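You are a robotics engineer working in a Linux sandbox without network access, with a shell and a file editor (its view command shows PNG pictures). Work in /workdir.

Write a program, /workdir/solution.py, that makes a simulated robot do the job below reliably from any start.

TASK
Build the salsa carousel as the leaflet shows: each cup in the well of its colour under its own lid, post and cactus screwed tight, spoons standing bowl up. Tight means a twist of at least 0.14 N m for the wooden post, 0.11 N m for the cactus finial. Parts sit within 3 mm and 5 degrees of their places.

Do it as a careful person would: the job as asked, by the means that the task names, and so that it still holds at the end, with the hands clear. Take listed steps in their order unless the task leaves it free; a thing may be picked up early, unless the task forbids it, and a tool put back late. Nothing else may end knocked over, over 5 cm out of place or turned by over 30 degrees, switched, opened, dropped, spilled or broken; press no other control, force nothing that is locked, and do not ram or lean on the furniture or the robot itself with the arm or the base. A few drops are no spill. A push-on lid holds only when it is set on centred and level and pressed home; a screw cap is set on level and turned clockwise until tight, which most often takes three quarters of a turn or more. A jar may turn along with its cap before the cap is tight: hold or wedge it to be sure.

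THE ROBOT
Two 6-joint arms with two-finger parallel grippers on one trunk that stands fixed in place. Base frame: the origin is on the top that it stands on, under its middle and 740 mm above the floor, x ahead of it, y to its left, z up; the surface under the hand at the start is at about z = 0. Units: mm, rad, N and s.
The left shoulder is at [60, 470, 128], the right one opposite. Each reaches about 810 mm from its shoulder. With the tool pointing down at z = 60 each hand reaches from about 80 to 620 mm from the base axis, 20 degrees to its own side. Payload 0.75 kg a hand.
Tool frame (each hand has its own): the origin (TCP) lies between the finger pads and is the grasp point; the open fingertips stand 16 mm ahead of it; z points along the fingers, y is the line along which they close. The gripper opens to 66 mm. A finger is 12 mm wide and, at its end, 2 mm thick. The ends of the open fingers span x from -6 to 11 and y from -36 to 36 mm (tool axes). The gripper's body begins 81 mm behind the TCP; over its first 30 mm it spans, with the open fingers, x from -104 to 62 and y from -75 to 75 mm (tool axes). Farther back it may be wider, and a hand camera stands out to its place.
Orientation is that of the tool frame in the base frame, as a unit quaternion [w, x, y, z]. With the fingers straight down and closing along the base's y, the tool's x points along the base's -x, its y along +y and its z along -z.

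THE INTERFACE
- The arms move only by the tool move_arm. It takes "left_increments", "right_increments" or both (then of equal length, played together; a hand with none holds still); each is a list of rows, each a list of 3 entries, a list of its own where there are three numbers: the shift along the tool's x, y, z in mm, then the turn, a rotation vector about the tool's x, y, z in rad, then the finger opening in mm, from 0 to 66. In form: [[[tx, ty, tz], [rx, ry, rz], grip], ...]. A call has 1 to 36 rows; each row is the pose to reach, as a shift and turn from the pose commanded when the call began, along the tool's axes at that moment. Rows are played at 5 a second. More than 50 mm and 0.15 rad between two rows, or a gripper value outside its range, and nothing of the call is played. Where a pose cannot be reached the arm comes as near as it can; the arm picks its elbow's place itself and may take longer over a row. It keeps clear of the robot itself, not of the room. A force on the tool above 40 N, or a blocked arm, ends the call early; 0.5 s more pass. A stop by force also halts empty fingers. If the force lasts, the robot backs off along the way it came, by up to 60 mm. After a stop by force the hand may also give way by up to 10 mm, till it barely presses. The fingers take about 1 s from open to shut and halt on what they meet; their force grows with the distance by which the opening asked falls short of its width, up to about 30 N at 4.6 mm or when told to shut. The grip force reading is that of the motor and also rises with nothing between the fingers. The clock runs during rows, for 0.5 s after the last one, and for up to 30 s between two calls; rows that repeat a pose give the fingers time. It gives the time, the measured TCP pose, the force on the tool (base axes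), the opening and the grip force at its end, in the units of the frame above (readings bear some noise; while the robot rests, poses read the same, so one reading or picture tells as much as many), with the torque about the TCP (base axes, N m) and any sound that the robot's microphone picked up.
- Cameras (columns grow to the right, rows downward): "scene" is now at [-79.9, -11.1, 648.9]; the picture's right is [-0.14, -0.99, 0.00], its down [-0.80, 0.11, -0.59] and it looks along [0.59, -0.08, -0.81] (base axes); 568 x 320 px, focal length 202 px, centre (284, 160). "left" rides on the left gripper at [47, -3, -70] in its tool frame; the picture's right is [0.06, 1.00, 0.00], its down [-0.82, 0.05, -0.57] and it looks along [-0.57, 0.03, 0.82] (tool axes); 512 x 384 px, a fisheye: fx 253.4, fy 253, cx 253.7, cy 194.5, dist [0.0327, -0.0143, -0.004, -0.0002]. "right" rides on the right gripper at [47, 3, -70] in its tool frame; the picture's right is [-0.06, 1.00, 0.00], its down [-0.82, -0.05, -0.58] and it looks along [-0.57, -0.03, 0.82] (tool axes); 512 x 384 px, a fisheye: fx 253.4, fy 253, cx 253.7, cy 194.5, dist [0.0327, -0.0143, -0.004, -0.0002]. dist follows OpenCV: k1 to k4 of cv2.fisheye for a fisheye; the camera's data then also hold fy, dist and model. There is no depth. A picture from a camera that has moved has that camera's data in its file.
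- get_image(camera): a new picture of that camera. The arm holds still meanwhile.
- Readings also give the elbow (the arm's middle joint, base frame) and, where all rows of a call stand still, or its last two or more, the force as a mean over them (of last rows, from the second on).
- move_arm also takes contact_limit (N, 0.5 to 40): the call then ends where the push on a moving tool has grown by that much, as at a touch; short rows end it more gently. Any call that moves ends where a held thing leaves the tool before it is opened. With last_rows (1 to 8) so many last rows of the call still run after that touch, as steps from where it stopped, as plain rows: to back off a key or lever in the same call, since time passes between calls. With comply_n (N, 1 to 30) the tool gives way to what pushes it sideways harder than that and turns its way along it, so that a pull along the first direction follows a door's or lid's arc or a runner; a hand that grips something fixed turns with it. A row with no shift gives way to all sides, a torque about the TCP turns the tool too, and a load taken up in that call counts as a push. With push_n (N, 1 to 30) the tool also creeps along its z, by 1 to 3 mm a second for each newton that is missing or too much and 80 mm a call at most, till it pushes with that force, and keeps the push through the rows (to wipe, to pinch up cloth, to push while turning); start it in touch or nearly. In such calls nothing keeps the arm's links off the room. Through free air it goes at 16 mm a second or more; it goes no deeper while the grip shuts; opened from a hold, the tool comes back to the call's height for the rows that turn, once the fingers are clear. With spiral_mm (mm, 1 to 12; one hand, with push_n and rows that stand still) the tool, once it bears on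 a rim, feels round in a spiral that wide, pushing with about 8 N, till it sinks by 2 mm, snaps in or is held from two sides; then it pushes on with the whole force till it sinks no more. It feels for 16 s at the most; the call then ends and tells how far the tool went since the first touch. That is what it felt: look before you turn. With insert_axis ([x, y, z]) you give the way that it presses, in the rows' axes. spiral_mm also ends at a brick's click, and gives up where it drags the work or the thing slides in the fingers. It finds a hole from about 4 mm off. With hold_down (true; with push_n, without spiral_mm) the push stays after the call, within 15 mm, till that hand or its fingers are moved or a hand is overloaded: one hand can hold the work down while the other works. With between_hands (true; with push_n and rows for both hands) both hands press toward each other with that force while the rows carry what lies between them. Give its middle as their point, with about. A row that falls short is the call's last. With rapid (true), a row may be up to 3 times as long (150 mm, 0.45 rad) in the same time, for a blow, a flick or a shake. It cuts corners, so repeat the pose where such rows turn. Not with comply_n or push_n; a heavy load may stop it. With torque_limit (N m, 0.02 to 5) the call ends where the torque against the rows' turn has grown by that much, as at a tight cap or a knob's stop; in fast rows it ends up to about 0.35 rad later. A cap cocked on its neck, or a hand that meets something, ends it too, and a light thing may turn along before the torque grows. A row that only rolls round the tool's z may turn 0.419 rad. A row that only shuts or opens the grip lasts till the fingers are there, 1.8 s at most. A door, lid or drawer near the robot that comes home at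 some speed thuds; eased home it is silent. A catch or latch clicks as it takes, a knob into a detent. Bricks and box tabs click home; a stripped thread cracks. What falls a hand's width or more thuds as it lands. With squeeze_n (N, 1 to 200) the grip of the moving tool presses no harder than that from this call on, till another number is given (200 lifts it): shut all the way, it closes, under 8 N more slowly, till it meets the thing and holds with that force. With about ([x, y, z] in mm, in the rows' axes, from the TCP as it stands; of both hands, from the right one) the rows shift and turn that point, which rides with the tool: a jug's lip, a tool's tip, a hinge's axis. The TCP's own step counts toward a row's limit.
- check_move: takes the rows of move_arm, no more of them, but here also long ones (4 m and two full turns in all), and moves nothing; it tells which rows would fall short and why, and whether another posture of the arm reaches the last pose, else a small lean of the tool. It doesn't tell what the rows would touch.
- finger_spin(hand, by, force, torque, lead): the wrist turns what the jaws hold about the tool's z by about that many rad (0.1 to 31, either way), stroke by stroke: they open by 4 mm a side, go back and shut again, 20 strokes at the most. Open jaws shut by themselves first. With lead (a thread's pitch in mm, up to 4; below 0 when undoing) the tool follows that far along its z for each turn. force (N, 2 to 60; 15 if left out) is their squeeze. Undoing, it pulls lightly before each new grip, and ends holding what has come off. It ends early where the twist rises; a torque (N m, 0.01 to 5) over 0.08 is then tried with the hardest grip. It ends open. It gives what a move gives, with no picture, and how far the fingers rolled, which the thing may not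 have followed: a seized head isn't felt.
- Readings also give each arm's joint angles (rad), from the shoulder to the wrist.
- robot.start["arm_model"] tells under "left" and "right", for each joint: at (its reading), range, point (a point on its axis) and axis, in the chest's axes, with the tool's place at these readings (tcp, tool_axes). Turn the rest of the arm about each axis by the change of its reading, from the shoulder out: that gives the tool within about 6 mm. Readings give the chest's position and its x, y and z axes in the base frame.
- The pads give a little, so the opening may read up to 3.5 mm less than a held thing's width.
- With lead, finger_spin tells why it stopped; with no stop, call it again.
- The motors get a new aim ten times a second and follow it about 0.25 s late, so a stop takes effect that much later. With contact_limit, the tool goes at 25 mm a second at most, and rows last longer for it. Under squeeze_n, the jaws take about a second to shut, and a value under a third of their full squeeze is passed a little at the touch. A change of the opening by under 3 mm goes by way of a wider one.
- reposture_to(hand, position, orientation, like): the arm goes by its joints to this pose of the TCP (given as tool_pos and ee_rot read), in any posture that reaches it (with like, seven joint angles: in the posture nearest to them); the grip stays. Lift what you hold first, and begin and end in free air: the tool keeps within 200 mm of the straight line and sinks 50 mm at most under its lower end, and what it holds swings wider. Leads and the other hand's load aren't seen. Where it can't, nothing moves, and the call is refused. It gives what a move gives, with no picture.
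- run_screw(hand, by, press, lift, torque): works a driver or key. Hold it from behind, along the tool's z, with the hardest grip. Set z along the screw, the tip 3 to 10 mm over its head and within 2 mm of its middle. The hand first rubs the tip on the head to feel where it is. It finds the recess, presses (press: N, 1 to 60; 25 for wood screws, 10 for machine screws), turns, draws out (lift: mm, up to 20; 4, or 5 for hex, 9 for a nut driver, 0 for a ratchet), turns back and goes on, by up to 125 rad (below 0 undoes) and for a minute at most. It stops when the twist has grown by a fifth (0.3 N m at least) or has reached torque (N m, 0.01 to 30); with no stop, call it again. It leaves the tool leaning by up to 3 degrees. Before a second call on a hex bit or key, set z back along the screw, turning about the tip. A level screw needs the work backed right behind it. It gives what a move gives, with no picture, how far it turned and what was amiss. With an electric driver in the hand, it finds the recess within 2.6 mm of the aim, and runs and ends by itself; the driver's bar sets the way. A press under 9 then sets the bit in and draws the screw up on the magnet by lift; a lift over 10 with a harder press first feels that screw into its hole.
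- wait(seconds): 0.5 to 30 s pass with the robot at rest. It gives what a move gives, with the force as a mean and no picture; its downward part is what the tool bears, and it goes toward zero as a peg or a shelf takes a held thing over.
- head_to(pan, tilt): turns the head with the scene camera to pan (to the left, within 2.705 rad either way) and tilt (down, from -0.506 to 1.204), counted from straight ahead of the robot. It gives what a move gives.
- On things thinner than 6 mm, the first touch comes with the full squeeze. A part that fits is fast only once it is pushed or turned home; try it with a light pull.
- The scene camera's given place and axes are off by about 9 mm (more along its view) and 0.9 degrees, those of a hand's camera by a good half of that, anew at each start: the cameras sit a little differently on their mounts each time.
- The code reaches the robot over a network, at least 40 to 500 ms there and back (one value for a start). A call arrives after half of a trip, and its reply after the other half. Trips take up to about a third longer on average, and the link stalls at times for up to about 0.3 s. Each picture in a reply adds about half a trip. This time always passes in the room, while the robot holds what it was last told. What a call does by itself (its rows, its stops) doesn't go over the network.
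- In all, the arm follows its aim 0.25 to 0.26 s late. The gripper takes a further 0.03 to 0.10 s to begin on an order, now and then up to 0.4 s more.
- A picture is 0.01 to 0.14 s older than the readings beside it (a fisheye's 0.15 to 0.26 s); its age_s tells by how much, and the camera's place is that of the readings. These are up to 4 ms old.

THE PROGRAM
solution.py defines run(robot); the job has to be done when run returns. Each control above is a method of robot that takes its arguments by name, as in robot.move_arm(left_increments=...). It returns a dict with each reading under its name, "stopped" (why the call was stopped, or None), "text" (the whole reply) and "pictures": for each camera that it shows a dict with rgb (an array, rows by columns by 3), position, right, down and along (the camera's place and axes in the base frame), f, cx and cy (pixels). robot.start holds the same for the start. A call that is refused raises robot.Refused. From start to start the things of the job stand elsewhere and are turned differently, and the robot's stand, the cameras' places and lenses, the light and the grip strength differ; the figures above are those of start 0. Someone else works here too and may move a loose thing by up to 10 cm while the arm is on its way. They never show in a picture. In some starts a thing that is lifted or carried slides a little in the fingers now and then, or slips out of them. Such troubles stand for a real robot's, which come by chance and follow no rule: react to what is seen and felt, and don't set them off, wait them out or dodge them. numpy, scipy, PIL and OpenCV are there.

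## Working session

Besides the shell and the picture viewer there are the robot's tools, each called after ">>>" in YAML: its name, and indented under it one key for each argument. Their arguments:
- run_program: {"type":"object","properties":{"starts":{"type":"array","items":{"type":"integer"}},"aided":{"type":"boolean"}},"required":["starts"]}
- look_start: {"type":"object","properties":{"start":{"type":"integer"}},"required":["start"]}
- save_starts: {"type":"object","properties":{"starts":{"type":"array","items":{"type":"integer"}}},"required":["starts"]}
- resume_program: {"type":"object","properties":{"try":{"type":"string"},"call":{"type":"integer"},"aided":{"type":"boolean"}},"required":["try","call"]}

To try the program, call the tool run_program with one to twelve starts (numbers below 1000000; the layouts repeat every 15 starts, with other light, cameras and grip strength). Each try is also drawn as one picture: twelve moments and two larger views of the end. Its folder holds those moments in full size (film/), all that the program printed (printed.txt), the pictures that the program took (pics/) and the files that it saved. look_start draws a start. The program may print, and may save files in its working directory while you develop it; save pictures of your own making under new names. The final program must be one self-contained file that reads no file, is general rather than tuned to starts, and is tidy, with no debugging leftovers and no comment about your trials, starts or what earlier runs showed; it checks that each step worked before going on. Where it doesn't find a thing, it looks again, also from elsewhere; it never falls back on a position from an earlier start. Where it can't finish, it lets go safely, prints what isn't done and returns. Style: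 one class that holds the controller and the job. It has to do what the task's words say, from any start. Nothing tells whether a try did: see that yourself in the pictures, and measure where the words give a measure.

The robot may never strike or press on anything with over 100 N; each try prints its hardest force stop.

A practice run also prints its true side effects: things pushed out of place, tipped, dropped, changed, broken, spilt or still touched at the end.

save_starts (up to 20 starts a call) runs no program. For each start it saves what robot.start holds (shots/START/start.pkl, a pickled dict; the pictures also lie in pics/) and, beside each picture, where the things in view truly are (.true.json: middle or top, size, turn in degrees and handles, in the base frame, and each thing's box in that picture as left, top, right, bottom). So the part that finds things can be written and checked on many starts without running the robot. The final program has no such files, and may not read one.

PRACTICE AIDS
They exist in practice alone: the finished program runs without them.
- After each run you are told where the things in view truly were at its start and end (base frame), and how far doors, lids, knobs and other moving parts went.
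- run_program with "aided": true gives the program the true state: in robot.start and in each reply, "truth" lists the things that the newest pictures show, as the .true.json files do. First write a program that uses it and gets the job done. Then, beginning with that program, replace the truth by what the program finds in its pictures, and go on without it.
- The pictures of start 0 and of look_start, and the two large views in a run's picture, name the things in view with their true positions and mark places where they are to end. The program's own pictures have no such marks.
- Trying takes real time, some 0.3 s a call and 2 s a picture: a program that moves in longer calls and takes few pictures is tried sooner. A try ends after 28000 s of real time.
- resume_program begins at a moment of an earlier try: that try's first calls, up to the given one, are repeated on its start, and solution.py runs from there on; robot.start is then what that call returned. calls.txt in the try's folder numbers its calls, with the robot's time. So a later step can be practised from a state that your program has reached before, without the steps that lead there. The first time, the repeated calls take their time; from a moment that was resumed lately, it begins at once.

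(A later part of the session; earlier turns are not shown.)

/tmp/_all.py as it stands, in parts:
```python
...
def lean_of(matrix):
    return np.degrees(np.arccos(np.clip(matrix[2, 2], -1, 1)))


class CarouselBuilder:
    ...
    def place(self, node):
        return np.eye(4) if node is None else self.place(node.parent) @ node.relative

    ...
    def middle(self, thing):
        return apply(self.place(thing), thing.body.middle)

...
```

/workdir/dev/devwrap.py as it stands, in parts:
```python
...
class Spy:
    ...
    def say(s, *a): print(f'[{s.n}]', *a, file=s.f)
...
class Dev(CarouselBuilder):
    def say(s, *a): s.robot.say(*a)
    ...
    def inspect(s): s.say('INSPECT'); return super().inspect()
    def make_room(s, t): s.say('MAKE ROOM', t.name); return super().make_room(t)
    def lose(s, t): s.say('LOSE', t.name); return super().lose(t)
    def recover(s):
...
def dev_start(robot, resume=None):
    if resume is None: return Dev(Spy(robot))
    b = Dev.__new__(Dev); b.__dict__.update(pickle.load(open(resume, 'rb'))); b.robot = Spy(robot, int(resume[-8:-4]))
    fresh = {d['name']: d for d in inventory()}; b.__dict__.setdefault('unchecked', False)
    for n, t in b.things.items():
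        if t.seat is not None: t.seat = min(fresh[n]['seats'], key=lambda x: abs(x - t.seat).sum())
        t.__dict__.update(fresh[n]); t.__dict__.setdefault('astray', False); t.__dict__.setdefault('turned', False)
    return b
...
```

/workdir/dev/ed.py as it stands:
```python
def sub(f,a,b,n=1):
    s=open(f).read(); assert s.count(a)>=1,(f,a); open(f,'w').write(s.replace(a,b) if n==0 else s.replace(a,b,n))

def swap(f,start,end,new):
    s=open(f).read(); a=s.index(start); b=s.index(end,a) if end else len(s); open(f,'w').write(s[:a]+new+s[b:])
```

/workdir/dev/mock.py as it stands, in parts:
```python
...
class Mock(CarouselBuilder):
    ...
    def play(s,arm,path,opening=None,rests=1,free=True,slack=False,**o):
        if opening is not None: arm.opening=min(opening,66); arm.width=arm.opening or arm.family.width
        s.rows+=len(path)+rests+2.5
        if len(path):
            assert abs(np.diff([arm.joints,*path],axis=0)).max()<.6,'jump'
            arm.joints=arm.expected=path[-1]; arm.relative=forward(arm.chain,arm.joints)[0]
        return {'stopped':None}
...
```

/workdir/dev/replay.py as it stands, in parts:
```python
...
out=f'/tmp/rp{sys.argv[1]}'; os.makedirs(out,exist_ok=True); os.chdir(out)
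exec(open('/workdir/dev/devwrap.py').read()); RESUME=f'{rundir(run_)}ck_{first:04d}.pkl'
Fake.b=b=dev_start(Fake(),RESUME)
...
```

```bash
cd /workdir/dev; cat p6_move.py p3_kin.py
```

```text
    # ----- Moving

    def play(self, arm, path, opening=None, rests=1, free=True, slack=False, **options):
        """Leads the arm through these joint readings, commanding ahead by what friction holds back.

        After a free move, what the arm falls short by counts as its sag. Otherwise it stays as a push.
        With slack the lead is taken back at the end, so that the arm does not creep when its load changes.
        """
        arm.opening = arm.opening if opening is None else min(opening, MAX_OPENING)
        commands = [arm.command]
        for joints in path:
            change = (joints - arm.expected) * (abs(joints - arm.expected) > 0.0004)
            sense = np.where(change, np.sign(change), arm.sense)
            start, end = commands[-1], commands[-1] + change + (sense - arm.sense) * friction_lag(joints)
            count = int(strides(forward(arm.chain, start)[0], forward(arm.chain, end)[0]) / 1.12) + 1
            commands += list(np.linspace(start, end, count + 1)[1:])
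            arm.expected, arm.sense = arm.expected + change, sense
        if slack:
            commands.append(commands[-1] - arm.sense * friction_lag(arm.joints))
            arm.sense = np.zeros(6)
        commands = commands[1:] + commands[-1:] * rests
        while commands:
            origin, rows = inverse(forward(arm.chain, arm.command)[0]), []
            while commands and len(rows) < 36 and (not rows or np.linalg.norm(rows[-1][1]) < 2.8):
                arm.command = commands.pop(0)
                step = origin @ forward(arm.chain, arm.command)[0]
                rows.append([step[:3, 3].tolist(), turn_vector(step[:3, :3]).tolist(), float(arm.opening)])
            reply = self.read(self.robot.move_arm(**{f"{arm.name}_increments": rows}, **options))
            behind = strides(*[forward(arm.chain, joints)[0] for joints in (arm.command, arm.joints)])
            if reply["stopped"] or "out of reach" in reply["text"] or behind > 1.3:
                arm.command, arm.expected, arm.sense = arm.joints, arm.joints, np.zeros(6)
                if options or not path:
                    return reply
                raise RuntimeError(f"the {arm.name} arm was stopped: {reply['stopped'] or 'it fell short'}")
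        if free:
            arm.expected = arm.joints
        return reply

    def joint_path(self, arm, corners):
        path = []
        for start, end in zip(corners, corners[1:]):
            tools = [forward(arm.chain, joints)[0] for joints in np.linspace(start, end, 7)]
            length = 6 * max(strides(a, b) for a, b in zip(tools, tools[1:]))
            path += [start + part * (end - start) for part in eased(length)] if length > 1e-6 else []
        return path

    def joints_for(self, arm, tool):
        joints = solve_joints(arm.chain, tool, arm.error)
        if joints is None:
            raise RuntimeError(f"a pose is beyond the {arm.name} arm")
        return joints

    def aimed(self, arm):
        """Where the tool would be if it bore on nothing."""
        return forward(arm.chain, arm.expected, arm.error)[0]

    def slide(self, arm, *targets, step=12.0, **options):
        """Moves the tool along straight lines, by step mm a row."""
        corners = [self.aimed(arm), *targets]
        return self.play(arm, [self.joints_for(arm, twisted(start, part * twist_between(start, end)))
                               for start, end in zip(corners, targets)
                               for part in eased(max(strides(start, end, np.repeat([step, 0.1], 3)), 0.01))], **options)

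    def orbit(self, arm, centre, degrees, step, **options):
        """Swings the tool round an upright axis, by step degrees a row, as far as it reaches."""
        postures = [solve_joints(arm.chain, spin(part * degrees, centre) @ self.aimed(arm), arm.error, 1)
                    for part in eased(abs(degrees) / step)]
        return self.play(arm, list(takewhile(lambda joints: joints is not None, postures)), **options)

    def home_in(self, arm, target, tolerance, depth_tolerance):
        """Comes slowly down to the target. Friction holds the joints alike each time, so a second go corrects the first."""
        for run_up in (7, 10, 13, 13):
            miss = twist_between(arm.relative, target)
            if np.linalg.norm(np.r_[miss[:2], 40 * miss[3:]]) < tolerance and abs(miss[2]) < depth_tolerance:
                return
            self.slide(arm, *([pose(run_up * UP) @ target] if miss[2] > -5 else []), target, step=3.5)

    def relax(self, arm):
        """Takes back any push on what the hand bears on, so that it stays put when it lets go."""
        sense, arm.sense = arm.sense, np.sign(arm.joints - arm.expected)
        self.play(arm, [(arm.expected + arm.joints) / 2, arm.joints])
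        arm.sense = sense

    # ----- Finding room

    def fixtures(self):
        return [*self.stands(), (MAST_ROOM, np.eye(4)),
                *[(SHOULDER_ROOM, pose(arm.chain.points[0] * [1, 1, 0])) for arm in self.arms]]

    def obstacles(self, arm, but=()):
        return [*self.scene(but), *self.fixtures(), *[limb for other in self.arms if other is not arm
                                                      for limb in self.limbs(other)]]

    def clearance(self, arm, joints, balls, solids):
        tool, points, _ = forward(arm.chain, joints, arm.error)
        forearm = points[2] + np.linspace(0.4, 1, 5)[:, None] * (points[4] - points[2])
        return (distances(solids, np.vstack([apply(tool, balls[:, :3]), forearm])) - np.r_[balls[:, 3], [35] * 5]).min()

    def retreats(self, arm, joints):
        """Postures higher up and drawn in toward the shoulder, each with the length of the way there."""
        tool, points, _ = forward(arm.chain, joints, arm.error)
        inward = unit((points[0] - points[4]) * [1, 1, 0])
        yield 0, joints
        for height in (20, 45, 75, 115, 165, 230):
            postures = [(height + pull, solve_joints(arm.chain, pose(height * UP + pull * inward) @ tool, arm.error, 0))
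                        for pull in (0, 20, 45, 80, 120) if pull < 2 * height]
            yield from [each for each in postures if each[1] is not None][::3]
            backward = solve_joints(arm.chain, tool @ pose(-height * UP), arm.error, 0)
            if backward is not None and tool[2, 2] > -0.97:
                yield height + 15, backward

    def travel(self, arm, joints, opening=None):
        """Takes the arm, and what it holds, to a posture by the lowest way that is clear.

        Long ways pass above the height of loose things, which may have been moved.
        """
        balls = hand_balls(max(arm.width, opening or 0))
        if arm.held:
            balls = np.vstack([balls, np.pad(apply(arm.held.relative, arm.held.body.points), ((0, 0), (0, 1)))])
        far = np.linalg.norm((forward(arm.chain, joints, arm.error)[0] - arm.relative)[:2, 3]) > 70
        around, aloft = (make_solids([*self.obstacles(arm, [arm.held]), (TABLE, pose(floor * UP))])
                         for floor in (0, far * (26 if arm.held else 66)))

        def room(start, end, solids, enough):
            least = np.inf
            for posture in [start, *self.joint_path(arm, [start, (start + end) / 2, end]), end]:
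                least = min(least, self.clearance(arm, posture, balls, solids))
                if least < enough:
                    break
            return least

        ends = []
        for end in (arm.joints, joints):
            tightest = min(self.clearance(arm, end, balls, around) - 1.5, 6)
            ends.append([each for each in self.retreats(arm, end) if room(end, each[1], around, tightest) >= tightest])
        best = 1, None
        for (_, first), (_, second) in sorted(product(*ends), key=lambda pair: pair[0][0] + pair[1][0]):
            least = room(first, second, aloft, best[0] + 1)
            if least >= best[0] + 1:
                best = least, [first, second]
            if least >= TRAVEL_ROOM:
                break
        if best[1] is None:
            raise RuntimeError(f"the {arm.name} arm finds no clear way")
        self.play(arm, self.joint_path(arm, [arm.expected, *best[1], joints]), opening, rests=2)

    def parking(self, arm):
        return self.joints_for(arm, pose((330, arm.chain.points[0][1], 250), DOWN))

    def park(self, but=None):
        for arm in self.arms:
            if arm is not but and abs(self.parking(arm) - arm.joints).max() > 0.15:
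                self.travel(arm, self.parking(arm))

    def touching(self, thing, where):
        points = apply(where, thing.body.points)
        return [other for other in self.things.values() if other.found and other is not thing
                and distances(make_solids([(other.body, self.place(other))]), points).min() < 2]

    def surroundings(self, near, without=()):
        """The solids that the fingers may come right up to, and those that the hand should keep away from."""
        return (make_solids([(TABLE, np.eye(4)), *[(thing.body, self.place(thing)) for thing in near]]),
                make_solids([*self.scene([*near, *without]), *self.fixtures()]))

    def posture_cost(self, arm, tools, opening, close, apart, slack=0):
        """How awkward the worst of these tool poses is; infinite unless all of them are in reach and clear."""
        postures, balls = [], hand_balls(opening)
        if (apply(tools[0], balls[:, :3])[:, 2] - balls[:, 3]).min() + slack < 0:
            return np.inf
        for tool in tools:
            postures.append(solve_joints(arm.chain, tool, arm.error, slack))
            if postures[-1] is None or abs(postures[-1] - postures[-2:][0]).max() > 0.9:
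                return np.inf
        cost = 0.0
        for joints in postures:
            room = self.clearance(arm, joints, balls, apart) + slack
            if room < 2.5 or self.clearance(arm, joints, balls, close) + slack < 0.3:
                return np.inf
            strain = max(0.65 - joints[2], joints[2] - 2.35, 0)
            cost = max(cost, 12 / room + 8 * strain + 0.3 * abs(joints[5]) + 0.5 * abs(joints[3]))
        return cost

    def hover(self, point, distance, aslant=False, shunned=()):
        """Aims a hand at a point from about this far, its camera away from the shunned places. Gives the arm, or None."""
        best, solids = (np.inf, None, None), self.surroundings([])
        for arm, tilt, further in product(self.arms, (0, 20, -20, 40, -40, 55)[2 * aslant:], (0, 50, 110)):
            cost = np.linalg.norm(arm.chain.points[0] - point) / 200 + abs(tilt) / 20 + further / 50
            for azimuth in ROUND[::2] if cost < best[0] else ():
                tool = pose(point) @ grasp_pose(grip(0, 0, (), pad=(distance + further) * UP), azimuth, tilt)
                total = cost + self.posture_cost(arm, [tool], MAX_OPENING, *solids) + self.dice.uniform(0, 3 * aslant)
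                total += sum(max(5 - np.linalg.norm((tool @ arm.mount)[:3, 3] - eye) / 40, 0) for eye in shunned)
                if total < best[0] and tool[2, 3] > 100:
                    best = total, arm, tool
        _, arm, tool = best
        if arm:
            self.park(but=arm)
            self.travel(arm, self.joints_for(arm, tool), MAX_OPENING)
        return arm

# ---------------------------------------------------------------------------------------------
# Arm kinematics. An error vector describes how the true arm differs from the one that is read.

JOINTS = [0, 1, 3, 4, 5, 6]
OFFSETS, SAG, BASE, LINKS, WRIST, DRIFT = (
    slice(0, 6), slice(6, 9), slice(9, 15), slice(15, 21), slice(21, 27), slice(27, 33))
DRIFT_SIGMA = np.r_[[0.4] * 3, [0.002] * 3]
ERROR_SIGMA = np.r_[0.015, 0.02, 0.02, 0.045, 0.045, 0.045, [0.008] * 3, 5, 5, 3, [0.008] * 3, [2.0] * 6,
                    1, 1, 2, [0.005] * 3, DRIFT_SIGMA]
NO_ERROR = np.zeros(len(ERROR_SIGMA))
STRIDE = np.repeat([36.0, 0.13], 3)  # The usual shift and turn of one row.
DOWN = np.diag([-1.0, 1.0, -1.0])


def make_chain(model, chest):
    """The arm with all its joints at zero, where it stands straight up."""
    chain = SimpleNamespace(
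        points=np.array(model["point"], float)[JOINTS] + chest, axes=unit(np.array(model["axis"], float)[JOINTS]),
        tool=pose(np.array(model["tcp"]) + chest, rotation_of(np.array(model["tool_axes"]).T)),
        limits=np.array(model["range"])[JOINTS])
    chain.tool, chain.points, chain.axes = forward(chain, -np.array(model["at"])[JOINTS])
    return chain


def forward(chain, joints, error=NO_ERROR):
    """Tool pose, joint points and joint axes at these joint angles."""
    angles, shoulder = joints + error[OFFSETS], chain.points[1]
    upper, fore = np.sin(joints[1]), np.sin(joints[1] + joints[2])
    angles[[1, 2, 4]] += error[SAG] * [upper + fore, fore, np.sin(joints[1] + joints[2] + joints[4])]
    rotation = turn(error[BASE][3:])
    shift = error[BASE][:3] + shoulder - rotation @ shoulder
    points, axes = np.empty((6, 3)), np.empty((6, 3))
    for j in range(6):
        if j in (2, 3):
            shift = shift + rotation @ error[LINKS][3 * j - 6:3 * j - 3]
        points[j], axes[j] = rotation @ chain.points[j] + shift, rotation @ chain.axes[j]
        rotation = rotation @ turn(chain.axes[j] * angles[j])
        shift = points[j] - rotation @ chain.points[j]
    tool = pose(shift, rotation) @ chain.tool @ pose(error[WRIST][:3], turn(error[WRIST][3:]))
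    return twisted(tool, error[DRIFT]), points, axes


def ideal_joints(chain, target):
    """Joint angles of a flawless arm, elbow up and wrist bent down, or None out of reach."""
    shoulder, elbow, wrist = chain.points[[1, 2, 4]]
    upper, fore = np.linalg.norm(elbow - shoulder), np.linalg.norm(wrist - elbow)
    reach = apply(target @ inverse(chain.tool), wrist) - shoulder
    bend = (reach @ reach - upper ** 2 - fore ** 2) / (2 * upper * fore)
    if abs(bend) >= 1:
        return None
    bend = np.arccos(bend)
    lean = np.arctan2(np.hypot(*reach[:2]), reach[2]) - np.arctan2(fore * np.sin(bend), upper + fore * np.cos(bend))
    hand = (turn_z(heading(reach)) @ turn([0, lean + bend, 0])).T @ target[:3, :3] @ chain.tool[:3, :3].T
    crook = np.arctan2(*(elbow - shoulder)[[0, 2]])
    sense = np.sign(chain.axes[:, 2])
    return np.array([sense[0] * heading(reach), lean - crook, bend + crook, sense[3] * heading(hand[:, 2]),
                     np.arccos(np.clip(hand[2, 2], -1, 1)), sense[5] * np.arctan2(hand[2, 1], -hand[2, 0])])


def solve_joints(chain, target, error, slack=2):
    """Joint readings at which the true tool is at the target, or None. Plans, with no slack, are rough and cautious."""
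    aim, joints = target, ideal_joints(chain, target)
    for _ in range(1 + slack):
        if joints is None:
            return None
        aim = aim @ inverse(forward(chain, joints, error)[0]) @ target
        joints = ideal_joints(chain, aim)
    if joints is None or joints[2] < 0.37 - 0.05 * slack or joints[4] < 0.3 - 0.1 * slack:
        return None
    return joints if (abs(joints - chain.limits.mean(1)) < np.ptp(chain.limits, axis=1) / 2 - 0.15 + 0.06 * slack).all() else None


def friction_lag(joints):
    """How far friction holds each joint behind its command. At the shoulder that grows with the reach."""
    reach = 305 * np.sin(joints[1] + 0.2) + 300 * np.sin(joints[1] + joints[2])
    return np.array([1.6, 2 + 0.023 * abs(reach), 7.3, 1.6, 2.5, 1.6]) / 1000


def refine_joints(chain, joints, tool, joint_sigma, turn_sigma):
    """Sharpens rounded joint readings by a reading of the tool's pose."""
    expected, points, axes = forward(chain, joints)
    jacobian = np.hstack([np.cross(axes, expected[:3, 3] - points), axes]).T
    noise = np.diag(np.repeat([0.1, turn_sigma], 3) ** 2) / joint_sigma ** 2
    return joints + jacobian.T @ np.linalg.solve(jacobian @ jacobian.T + noise, twist_between(expected, tool))


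def error_jacobian(chain, joints, error):
    tool = forward(chain, joints, error)[0]
    return np.stack([twist_between(tool, forward(chain, joints, error + step)[0]) / step.max()
                     for step in np.diag(ERROR_SIGMA * 1e-3)], 1)


def strides(start, end, stride=STRIDE):
    return np.linalg.norm((twist_between(start, end) / stride).reshape(2, 3), axis=1).max()


def eased(length):
    """Fractions of a way that is this many full steps long, starting and ending gently."""
    time = np.linspace(0, 1, int(np.ceil(1.25 * length + min(length, 1.0))) + 1)[1:]
    return np.where(time < 0.2, time ** 2 / 0.32, np.where(time > 0.8, 1 - (1 - time) ** 2 / 0.32, (time - 0.1) / 0.8))


# ---------------------------------------------------------------------------------------------
# The gripper's shape, and clearances.

PAD = np.array([3.7, 0.0, 13.0])  # Where a thing is held: the middle of the pads, just behind their tips.
MAX_OPENING = 66.0
FINGER_OUTLINE = [((8.7, 1.67, 16), (19.4, 25.4, -38), 22), ((-1.2, 0, 16), (-27, 7.1, -55), 26),
                  ((8.7, 0, 16), (-1.2, 0, 16), 8), ((2.3, 1.8, -2.2), (-16.2, 7, -54), 16),
                  ((2.3, 1.8, -2.2), (10.4, 5.9, -42.5), 10)]
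FINGER_HULLS = [[(8.7, 0, 16), (-1.2, 0, 16), (8.7, 1.7, 16), (-30, 7.5, -63), (19.4, 25.4, -38), (19.4, 5, -38),
                 (15, 26, -63)],
                [(x, y, z) for x, z in ((20, -40), (28, -46), (31, -54), (28, -62), (22, -81), (-35, -81), (-30, -63))
                 for y in (6.5, 29)]]
FINGER = np.array([(x, y, 16 - back, 0.05 * back) for back in (0, 4, 8, 13, 19, 26, 34, 43, 54, 66, 80)
                   for x in np.linspace(-1.2 - 0.36 * back, 8.7 + (0.2 if back < 55 else 0.3) * back, 3)
                   for y in (0.1 * back, min(1.7 + 0.44 * back, 29))])
PALM = np.array([(x, y, z, 16) for x in np.linspace(-94, 52, 8) for y in np.linspace(-65, 65, 7)
                 for z in (-91, -120, -150) if z == -91 or x in (-94, 52) or abs(y) == 65]
                + [(47, 0, -76, 18), (0, 0, -190, 50)])
MAST = make_body(rod(52, 0, 45, "iron"), rod(28, 0, 400, "iron", (5, 0, 30), turn([0, -0.36, 0])))
MAST_ROOM = make_body(rod(56, 0, 48, "iron"), rod(42, 0, 400, "iron", (5, 0, 30), turn([0, -0.36, 0])))
ARM_BASE = make_body(rod(108, 0, 20, "iron"), rod(72, 20, 90, "iron"), rod(55, 90, 170, "iron"),
                     slab((110, 110, 80), "iron", (-130, 0, 40)))
SHOULDER_ROOM = make_body(rod(75, 90, 230, "iron"))
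HAND = make_body(slab((170, 150, 80), "iron", (-21, 0, -121)), slab((60, 120, 97), "iron", (0, 0, -32)),
                 rod(50, -240, -160, "iron"))
LINK = make_body(rod(42, -40, 345, "iron"))
TABLE = make_body(slab((2000, 2000, 20), "table", (0, 0, -10)))


def on_fingers(points, opening):
    """Points on one shut finger, repeated on both fingers at this opening."""
    points = np.array(points, float)
    points[:, 1] += opening / 2
    mirrored = points.copy()
    mirrored[:, 1] *= -1
    return [points, mirrored]


def finger_edges(view, tool, opening):
    runs = [(start + np.linspace(0.05, 0.75, count)[:, None] * np.subtract(end, start), np.subtract(end, start))
            for start, end, count in FINGER_OUTLINE]
    points = np.vstack(on_fingers(np.vstack([run for run, _ in runs]), opening))
    tangents = np.vstack(on_fingers(np.vstack([np.tile(unit(along), (len(run), 1)) for run, along in runs]), 0))
    inside = np.repeat(np.vstack(on_fingers([(-1, 4.9, -33)], opening)), len(points) // 2, 0)
    pixels, normals = edge_normals(view, apply(tool, points), tangents @ tool[:3, :3].T)
    normals *= np.sign(((pixels - project(view, apply(tool, inside))) * normals).sum(1))[:, None]
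    return SimpleNamespace(points=points, normals=normals, contrast=np.tile([1.0, 0, 0], (len(points), 1)))


def hand_balls(opening):
    """Balls (x, y, z, radius) that fill the gripper."""
    return np.vstack([*on_fingers(FINGER, min(opening, MAX_OPENING)), PALM])


def make_solids(scene):
    pieces = [(piece, where @ piece.pose) for body, where in scene for piece in body.pieces]
    return SimpleNamespace(frames=np.array([frame for _, frame in pieces]), half=np.array([p.half for p, _ in pieces]),
                           turned=np.array([piece.outline is not None for piece, _ in pieces]))


def distances(solids, points):
    """The distance from each point to the nearest solid, where that is under 80 mm."""
    centres, reach = solids.frames[:, :3, 3], np.einsum("mij,mj->mi", abs(solids.frames[:, :3, :3]), solids.half) + 80
    near = ((centres + reach > points.min(0)) & (centres - reach < points.max(0))).all(1)
    local = abs((points - centres[near, None]) @ solids.frames[near, :3, :3])
    beyond, turned = local - solids.half[near, None], solids.turned[near]
    beyond[turned, :, 0] = np.hypot(local[turned, :, 0], local[turned, :, 1]) - solids.half[near][turned, :1]
    beyond[turned, :, 1] = -1e3
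    return (np.linalg.norm(np.maximum(beyond, 0), axis=2) + np.minimum(beyond.max(2), 0)).min(0, initial=80)
```

```bash
cd /workdir/dev; cat > _e.py <<'E'
from ed import *
sub('mock.py',"arm.width=arm.opening or arm.family.width","arm.width=arm.opening or (arm.family.width if arm.family else 0)")
sub('devwrap.py',"    def make_room(s, t): s.say('MAKE ROOM', t.name); return super().make_room(t)\n","""    def make_room(s, t, *a): s.say('MAKE ROOM', t.name, a); return super().make_room(t, *a)
    def study(s, t, p): s.say('STUDY', t.name, p); r = super().study(t, p); s.say('STUDIED', r, s.middle(t), round(lean_of(s.place(t)))); return r
    def shove(s, t): s.say('SHOVE', t.name); r = super().shove(t); s.say('SHOVED', r); return r
    def rescue(s, t, d): s.say('RESCUE', t.name, d); r = super().rescue(t, d); s.say('RESCUED', r); return r
""")
sub('devwrap.py',"b.__dict__.setdefault('unchecked', False)","b.__dict__.setdefault('unchecked', False); b.__dict__.setdefault('clock', 0)")
E
python3 _e.py; (timeout 500 python3 mock.py 0 1 2 3 4 5 6 7 | cut -c1-420 > /tmp/m1.txt &  timeout 500 python3 mock.py 8 9 10 11 12 13 14 | cut -c1-420 > /tmp/m2.txt; wait); sleep 5; cat /tmp/m1.txt /tmp/m2.txt
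```

```text
0 OK 109 s cpu 606 s; riing:l0/1.2 tuble:l12/1.9 colar:l0/0.8 blcup:r12/1.7 yecup:l0/1.4 grcup:r0/1.6 recup:l0/1.2 bllid:r0/0.9 grlid:r12/2.3 yelid:r12/3.0 relid:r24/2.5 poost:l0/1.1 (post l0/2.3) ASIDE catus:l90/12.2 catus:l75/7.6 (cact l0/1.7) fioon:r36/4.7 seoon:r36/4.1 thoon:r36/5.9 CRANK143 (none) (turn l36/7.0) fooon:r36/4.5 []
1 OK 111 s cpu 575 s; riing:l0/0.9 tuble:l0/0.9 colar:l0/0.8 recup:r0/1.1 yecup:l0/1.0 grcup:r24/3.5 blcup:r36/4.9 relid:r12/2.3 yelid:r12/3.0 grlid:r24/3.3 bllid:l12/3.3 poost:l0/0.8 (post l0/2.3) catus:l12/3.6 (cact l0/1.7) fioon:r36/5.2 seoon:r36/4.6 thoon:r36/5.8 CRANK169 (none) (turn l36/7.8) fooon:r36/5.2 []
2 OK 88 s cpu 537 s; riing:l0/1.1 tuble:l0/0.8 colar:l0/0.8 blcup:r0/0.9 grcup:r12/2.5 yecup:r12/3.0 recup:r24/4.1 bllid:l24/2.9 yelid:l12/2.0 relid:r24/3.3 grlid:r0/1.5 poost:l0/0.9 (post l0/2.3) catus:l0/0.9 (cact l0/1.7) fioon:r36/5.3 seoon:r36/4.9 thoon:r36/5.5 fooon:l36/5.0 []
3 OK 69 s cpu 521 s; riing:l0/0.8 tuble:l12/1.9 colar:l12/1.8 recup:r0/1.5 yecup:r0/1.8 grcup:r0/2.7 blcup:r12/1.7 relid:r0/0.9 bllid:l0/1.5 yelid:r0/1.9 grlid:r24/4.0 poost:l0/0.8 (post l0/2.4) catus:l0/1.1 (cact l0/1.7) fioon:r36/4.9 seoon:r36/4.9 thoon:r36/6.5 fooon:l36/4.7 []
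4 OK 96 s cpu 602 s; (foot r12/1.7) riing:l0/3.1 tuble:l0/0.8 colar:l0/0.9 recup:r24/4.1 grcup:r24/3.3 blcup:r24/4.5 yecup:r12/2.3 relid:r0/0.8 yelid:r12/2.4 grlid:l0/0.9 bllid:r36/4.3 poost:l0/0.8 (post l0/2.3) catus:l12/1.8 (cact l0/1.7) fioon:r36/5.0 seoon:r36/5.0 thoon:r48/7.7 CRANK150 (none) (turn l24/5.8) fooon:r36/4.8 []
8 OK 94 s cpu 572 s; riing:l0/1.1 tuble:l0/0.9 colar:l0/3.0 blcup:r0/1.5 grcup:r0/1.2 yecup:r0/1.8 recup:r12/3.0 bllid:r0/1.3 grlid:r0/1.3 yelid:r0/2.1 relid:r12/1.6 poost:l12/1.7 (post r0/2.3) catus:l12/2.3 (cact r0/1.7) fioon:r36/4.8 seoon:r36/5.1 thoon:r36/5.5 CRANK153 (none) (turn l24/5.7) fooon:r36/4.9 []
9 OK 99 s cpu 586 s; riing:l0/0.9 tuble:l0/2.5 colar:l0/0.9 recup:r0/2.1 yecup:r0/1.0 grcup:r0/1.5 blcup:r24/3.9 relid:r0/1.9 yelid:r0/1.1 grlid:r12/3.0 bllid:r12/2.1 poost:l12/1.8 (post r0/2.4) catus:l12/1.8 (cact r0/1.7) fioon:r36/5.1 seoon:r36/5.5 thoon:r36/5.5 CRANK168 (none) (turn r36/7.0) fooon:r36/5.0 []
10 OK 116 s cpu 583 s; riing:r12/2.0 tuble:l12/1.9 colar:l12/1.7 grcup:r0/1.1 recup:r0/1.8 blcup:r0/1.2 yecup:r0/1.0 grlid:r0/0.9 relid:r0/0.8 bllid:l0/2.2 yelid:r36/3.9 poost:l24/4.4 (post r0/2.4) catus:l24/3.0 (cact r0/1.7) fioon:r36/5.1 seoon:r36/5.5 thoon:r36/5.5 CRANK168 (none) (turn r36/7.1) fooon:r36/4.9 []
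11 OK 93 s cpu 587 s; riing:l0/1.8 tuble:l0/1.8 colar:l0/0.9 recup:r12/1.7 grcup:r24/3.9 yecup:l12/1.9 blcup:l36/4.1 relid:r12/3.7 grlid:r24/3.4 yelid:r24/2.7 bllid:l0/1.0 poost:l0/0.8 (post l0/2.3) catus:l12/1.8 (cact l0/1.7) fioon:r36/4.9 seoon:r36/5.0 CRANK135 (none) (none) (turn r36/6.5) thoon:r36/4.7 CRANK180 (none) (turn l36/6.8) fooon:r48/7.7 []
12 OK 79 s cpu 545 s; riing:l12/1.7 tuble:l12/1.7 colar:l12/2.3 recup:r0/1.6 yecup:r0/1.1 grcup:r0/1.1 blcup:r24/4.6 relid:r0/1.1 yelid:r12/3.5 grlid:r0/0.8 bllid:r0/1.0 poost:l12/2.8 (post r0/2.3) catus:l24/3.1 (cact r0/1.7) fioon:r36/4.8 seoon:r36/5.4 thoon:r36/5.5 fooon:r36/6.1 []
```

```bash
cd /workdir/dev; cat p0_geom.py p1_shapes.py | head -210
```

```text
"""Builds the salsa carousel with two arms, guided by the head and hand cameras."""
from copy import copy
from itertools import combinations, islice, product, takewhile
from types import SimpleNamespace

import cv2
import numpy as np
from scipy.linalg import block_diag
from scipy.spatial.transform import Rotation

# ---------------------------------------------------------------------------------------------
# Poses: 4 x 4 matrices in mm. A twist is (shift, rotation vector) about a given point.

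UP = np.array([0.0, 0.0, 1.0])


def pose(position=(0, 0, 0), rotation=None):
    matrix = np.eye(4)
    matrix[:3, 3] = position
    if rotation is not None:
        matrix[:3, :3] = rotation
    return matrix


def turn(vector):
    return cv2.Rodrigues(np.asarray(vector, float).reshape(3, 1))[0]


def turn_vector(rotation):
    return Rotation.from_matrix(rotation).as_rotvec()


def turn_z(angle):
    return turn([0, 0, angle])


def rotation_of(columns):
    u, _, vt = np.linalg.svd(np.asarray(columns, float))
    return u @ vt


def inverse(matrix):
    return pose(-matrix[:3, :3].T @ matrix[:3, 3], matrix[:3, :3].T)


def apply(matrix, points):
    return np.asarray(points, float) @ matrix[:3, :3].T + matrix[:3, 3]


def twisted(matrix, twist, about=None):
    about = matrix[:3, 3] if about is None else about
    rotation = turn(twist[3:])
    return pose(about + rotation @ (matrix[:3, 3] - about) + twist[:3], rotation @ matrix[:3, :3])


def twist_between(start, end):
    return np.r_[end[:3, 3] - start[:3, 3], turn_vector(end[:3, :3] @ start[:3, :3].T)]


def unit(vector):
    vector = np.asarray(vector, float)
    return vector / (np.linalg.norm(vector, axis=-1, keepdims=True) + 1e-12)


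def align(source, target):
    """The smallest rotation that takes one direction to another."""
    axis = np.cross(source, target)
    return turn(unit(axis) * np.arctan2(np.linalg.norm(axis), np.dot(source, target)))


def wrap(angle, period=2 * np.pi):
    return (angle + period / 2) % period - period / 2


def heading(vector):
    return np.arctan2(vector[1], vector[0])


def level(angle):
    return np.array([np.cos(angle), np.sin(angle), 0.0])


def skew(v):
    return np.array([[0, -v[2], v[1]], [v[2], 0, -v[0]], [-v[1], v[0], 0.0]])


# ---------------------------------------------------------------------------------------------
# Shapes of the parts, made of turned pieces and slabs. They serve both vision and planning.

COLOURS = dict(
    table=(170, 170, 170), red=(180, 80, 72), yellow=(215, 170, 70), green=(80, 132, 88), blue=(72, 100, 152),
    wood=(155, 105, 73), pine=(195, 158, 112), hole=(45, 28, 15), brass=(215, 175, 70), bronze=(115, 72, 20),
    white=(242, 238, 232), shade=(80, 72, 62), iron=(68, 66, 64), steel=(170, 170, 172), cream=(170, 163, 145),
    glaze=(128, 118, 102), teal=(55, 150, 140), paper=(215, 212, 200), print=(110, 75, 45), ivory=(222, 215, 194),
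    olive=(72, 60, 20), beech=(190, 130, 88), mixed=(150, 145, 130))
MATERIAL = {name: number for number, name in enumerate(COLOURS)}
WELL_COLOURS = ("yellow", "blue", "green", "red")
WELLS = [67.3 * level(np.pi / 4 + k * np.pi / 2) + 10 * UP for k in range(4)]
SOCKETS = [pose(86.3 * level(k * np.pi / 2) + 10 * UP, turn_z((k + 1) * np.pi / 2)) for k in range(4)]
RACK_HOLES = [pose((x, 0, 8)) for x in (-75, -25, 25, 75)]
SIDEWAYS = turn([0, np.pi / 2, 0])


def lathe(profile, position=(0, 0, 0), rotation=None):
    """A turned piece. Each entry is (radius, height), with the material where a new one begins."""
    outline = np.array([entry[:2] for entry in profile], float)
    names = []
    for entry in profile[:-1]:
        names.append(entry[2] if len(entry) > 2 else names[-1])
    radius, middle = outline[:, 0].max(), (outline[:, 1].min() + outline[:, 1].max()) / 2
    return SimpleNamespace(
        outline=outline - [0, middle], material=np.array([MATERIAL[name] for name in names]),
        pose=pose(position, rotation) @ pose(middle * UP), half=np.array([radius, radius, np.ptp(outline[:, 1]) / 2]))


def rod(radius, low, high, material, position=(0, 0, 0), rotation=None):
    return lathe([(0, low, material), (radius, low), (radius, high), (0, high)], position, rotation)


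def slab(size, material, position, rotation=None):
    return SimpleNamespace(outline=None, material=MATERIAL[material], pose=pose(position, rotation),
                           half=np.array(size) / 2)


def rim_points(piece):
    """Points round the two ends and the waist of a piece."""
    if piece.outline is None:
        return apply(piece.pose, np.array(list(product((-1, 1), repeat=3))) * piece.half)
    count = int(np.clip(piece.half[0] / 2, 8, 48))
    circle = np.array([level(angle) for angle in np.arange(count) * 2 * np.pi / count])
    heights = np.linspace(-1, 1, 2 + int(piece.half[2] / 8))
    return apply(piece.pose, np.vstack([(circle + height * UP) * piece.half for height in heights]))


def make_body(*pieces):
    points = np.vstack([rim_points(piece) for piece in pieces])
    middle = (points.min(0) + points.max(0)) / 2
    return SimpleNamespace(pieces=pieces, points=points, middle=middle,
                           bound=np.linalg.norm(points - middle, axis=1).max() + 1)


def turntable_body():
    wells = [lathe([(28, 0, colour), (28, 4.4), (23.7, 4.4), (23.25, 0)], place)
             for colour, place in zip(WELL_COLOURS, WELLS)]
    sockets = [lathe([(10.5, 0, "bronze"), (10.5, 23.4, "brass"), (7.5, 23.4), (5.9, 21.5, "hole"), (5.9, 0)],
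                     place[:3, 3]) for place in SOCKETS]
    return make_body(lathe([(6.4, 0, "wood"), (105, 0), (105, 10), (18, 10)]),
                     lathe([(18, 10, "wood"), (18, 34), (6.4, 34, "hole"), (6.4, 10), (6.4, 0)]), *wells, *sockets)


def cup_body(colour):
    return make_body(lathe([(0, 0, colour), (21.7, 0), (21.7, 5), (26, 12), (27.7, 21, "mixed"), (27.7, 28, "cream"),
                            (27.7, 37.2, colour), (28.2, 44), (26.2, 46), (24, 44.8, "glaze"), (23, 25),
                            (18.55, 2.6, "shade"), (0, 2.6)]))


def lid_body(colour):
    return make_body(lathe([(0, 0, "ivory"), (21, 0), (22.8, 6, colour), (27.8, 6), (27.8, 8.3), (7, 13)]),
                     lathe([(7, 13, colour), (7, 26.5), (5.5, 28), (0, 28)]))


def cactus_body(high_side):
    """The arm on one side is a little higher than the other; a side of zero gives the mean of both."""
    def stem(radius, low, high, x):
        return lathe([(0, low, "green"), (radius, low), (radius, high - 2), (radius - 0.6, high - 0.6),
                      (radius - 2, high), (0, high)], (x, 0, 0))

    pieces = [lathe([(3, 6, "hole"), (3, 0, "brass"), (11, 0, "bronze"), (11, 11, "brass"), (7.9, 11)]),
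              stem(7.9, 11, 61.2, 0)]
    for side in (-1, 1):
        elbow, tip = 29.5 + 3 * side * high_side, 52.6 + 2.6 * side * high_side
        pieces += [rod(5, 0, 14.8, "green", elbow * UP, turn([0, side * np.pi / 2, 0])),
                   rod(5, -1.5, 9.6, "green", (13.3 * side, 0, elbow), turn([0, side * np.pi / 4, 0])),
                   stem(5, elbow + 4.2, tip, 19 * side)]
    return make_body(*pieces)


def leaflet_body():
    lean = turn([0, 0.5, 0])
    pictures = [(150, 215, 33, "iron"), (50, 208, 33, "shade"), (-50, 223, 34, "print"), (-150, 212, 34, "mixed"),
                (150, 128, 30, "mixed"), (50, 128, 30, "mixed"), (-55, 125, 27, "mixed"), (-150, 122, 24, "mixed"),
                (150, 36, 24, "mixed"), (22, 42, 35, "print"), (-126, 45, 34, "print")]
    return make_body(slab((8, 420, 310), "paper", lean @ [4, 0, 155], lean),
                     *[rod(radius, -0.5, 0, colour, lean @ [0, y, z], lean @ SIDEWAYS)
                       for y, z, radius, colour in pictures])


FOOT = make_body(lathe([(0, 0, "iron"), (70, 0), (70, 7), (30, 14), (6, 14)]),
                 lathe([(6, 14, "steel"), (6, 64), (4, 65), (4, 76), (3, 77), (0, 77)]))
# How the sides of these parts look depends on the light, and on what the polished brass mirrors.
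RINGS = [make_body(lathe([(6.4, 0, "white"), (27, 0, side), (27, 8, "white"), (6.4, 8, "shade"), (6.4, 0)]))
         for side in ("white", "glaze")]
COLLARS = [make_body(lathe([(6.4, 0, face), (14, 0, "bronze"), (14, 8, face), (6.4, 8, "hole"), (6.4, 0)]))
           for face in ("brass", "olive")]
POSTS = [make_body(lathe([(4, 8, "hole"), (4, 0, "brass"), (11.5, 0, ferrule), (11.5, 9, "bronze"), (11.5, 12, shaft),
                          (11.5, 74.5), (2.9, 74.5)]), lathe([(2.9, 74.5, "steel"), (2.9, 83), (0, 83)]))
         for ferrule, shaft in (("bronze", "wood"), ("bronze", "beech"), ("mixed", "beech"))]
SPOON = make_body(lathe([(0, 0, "teal"), (4, 0), (5.4, 2), (5.4, 66), (4, 70), (2, 70)]), rod(2, 70, 84, "mixed"),
                  *[rod(11.5, -4, 4, "mixed", (0, 0, z), turn([-np.pi / 2, 0, 0])) for z in (95, 105)])
RACK = make_body(slab((200, 56, 30), "pine", (0, 0, 15)))
PEG_BLOCK = make_body(slab((140, 56, 15), "pine", (0, 0, 7.5)), *[rod(3, 15, 27, "pine", (x, 0, 0)) for x in (-36, 36)])
```

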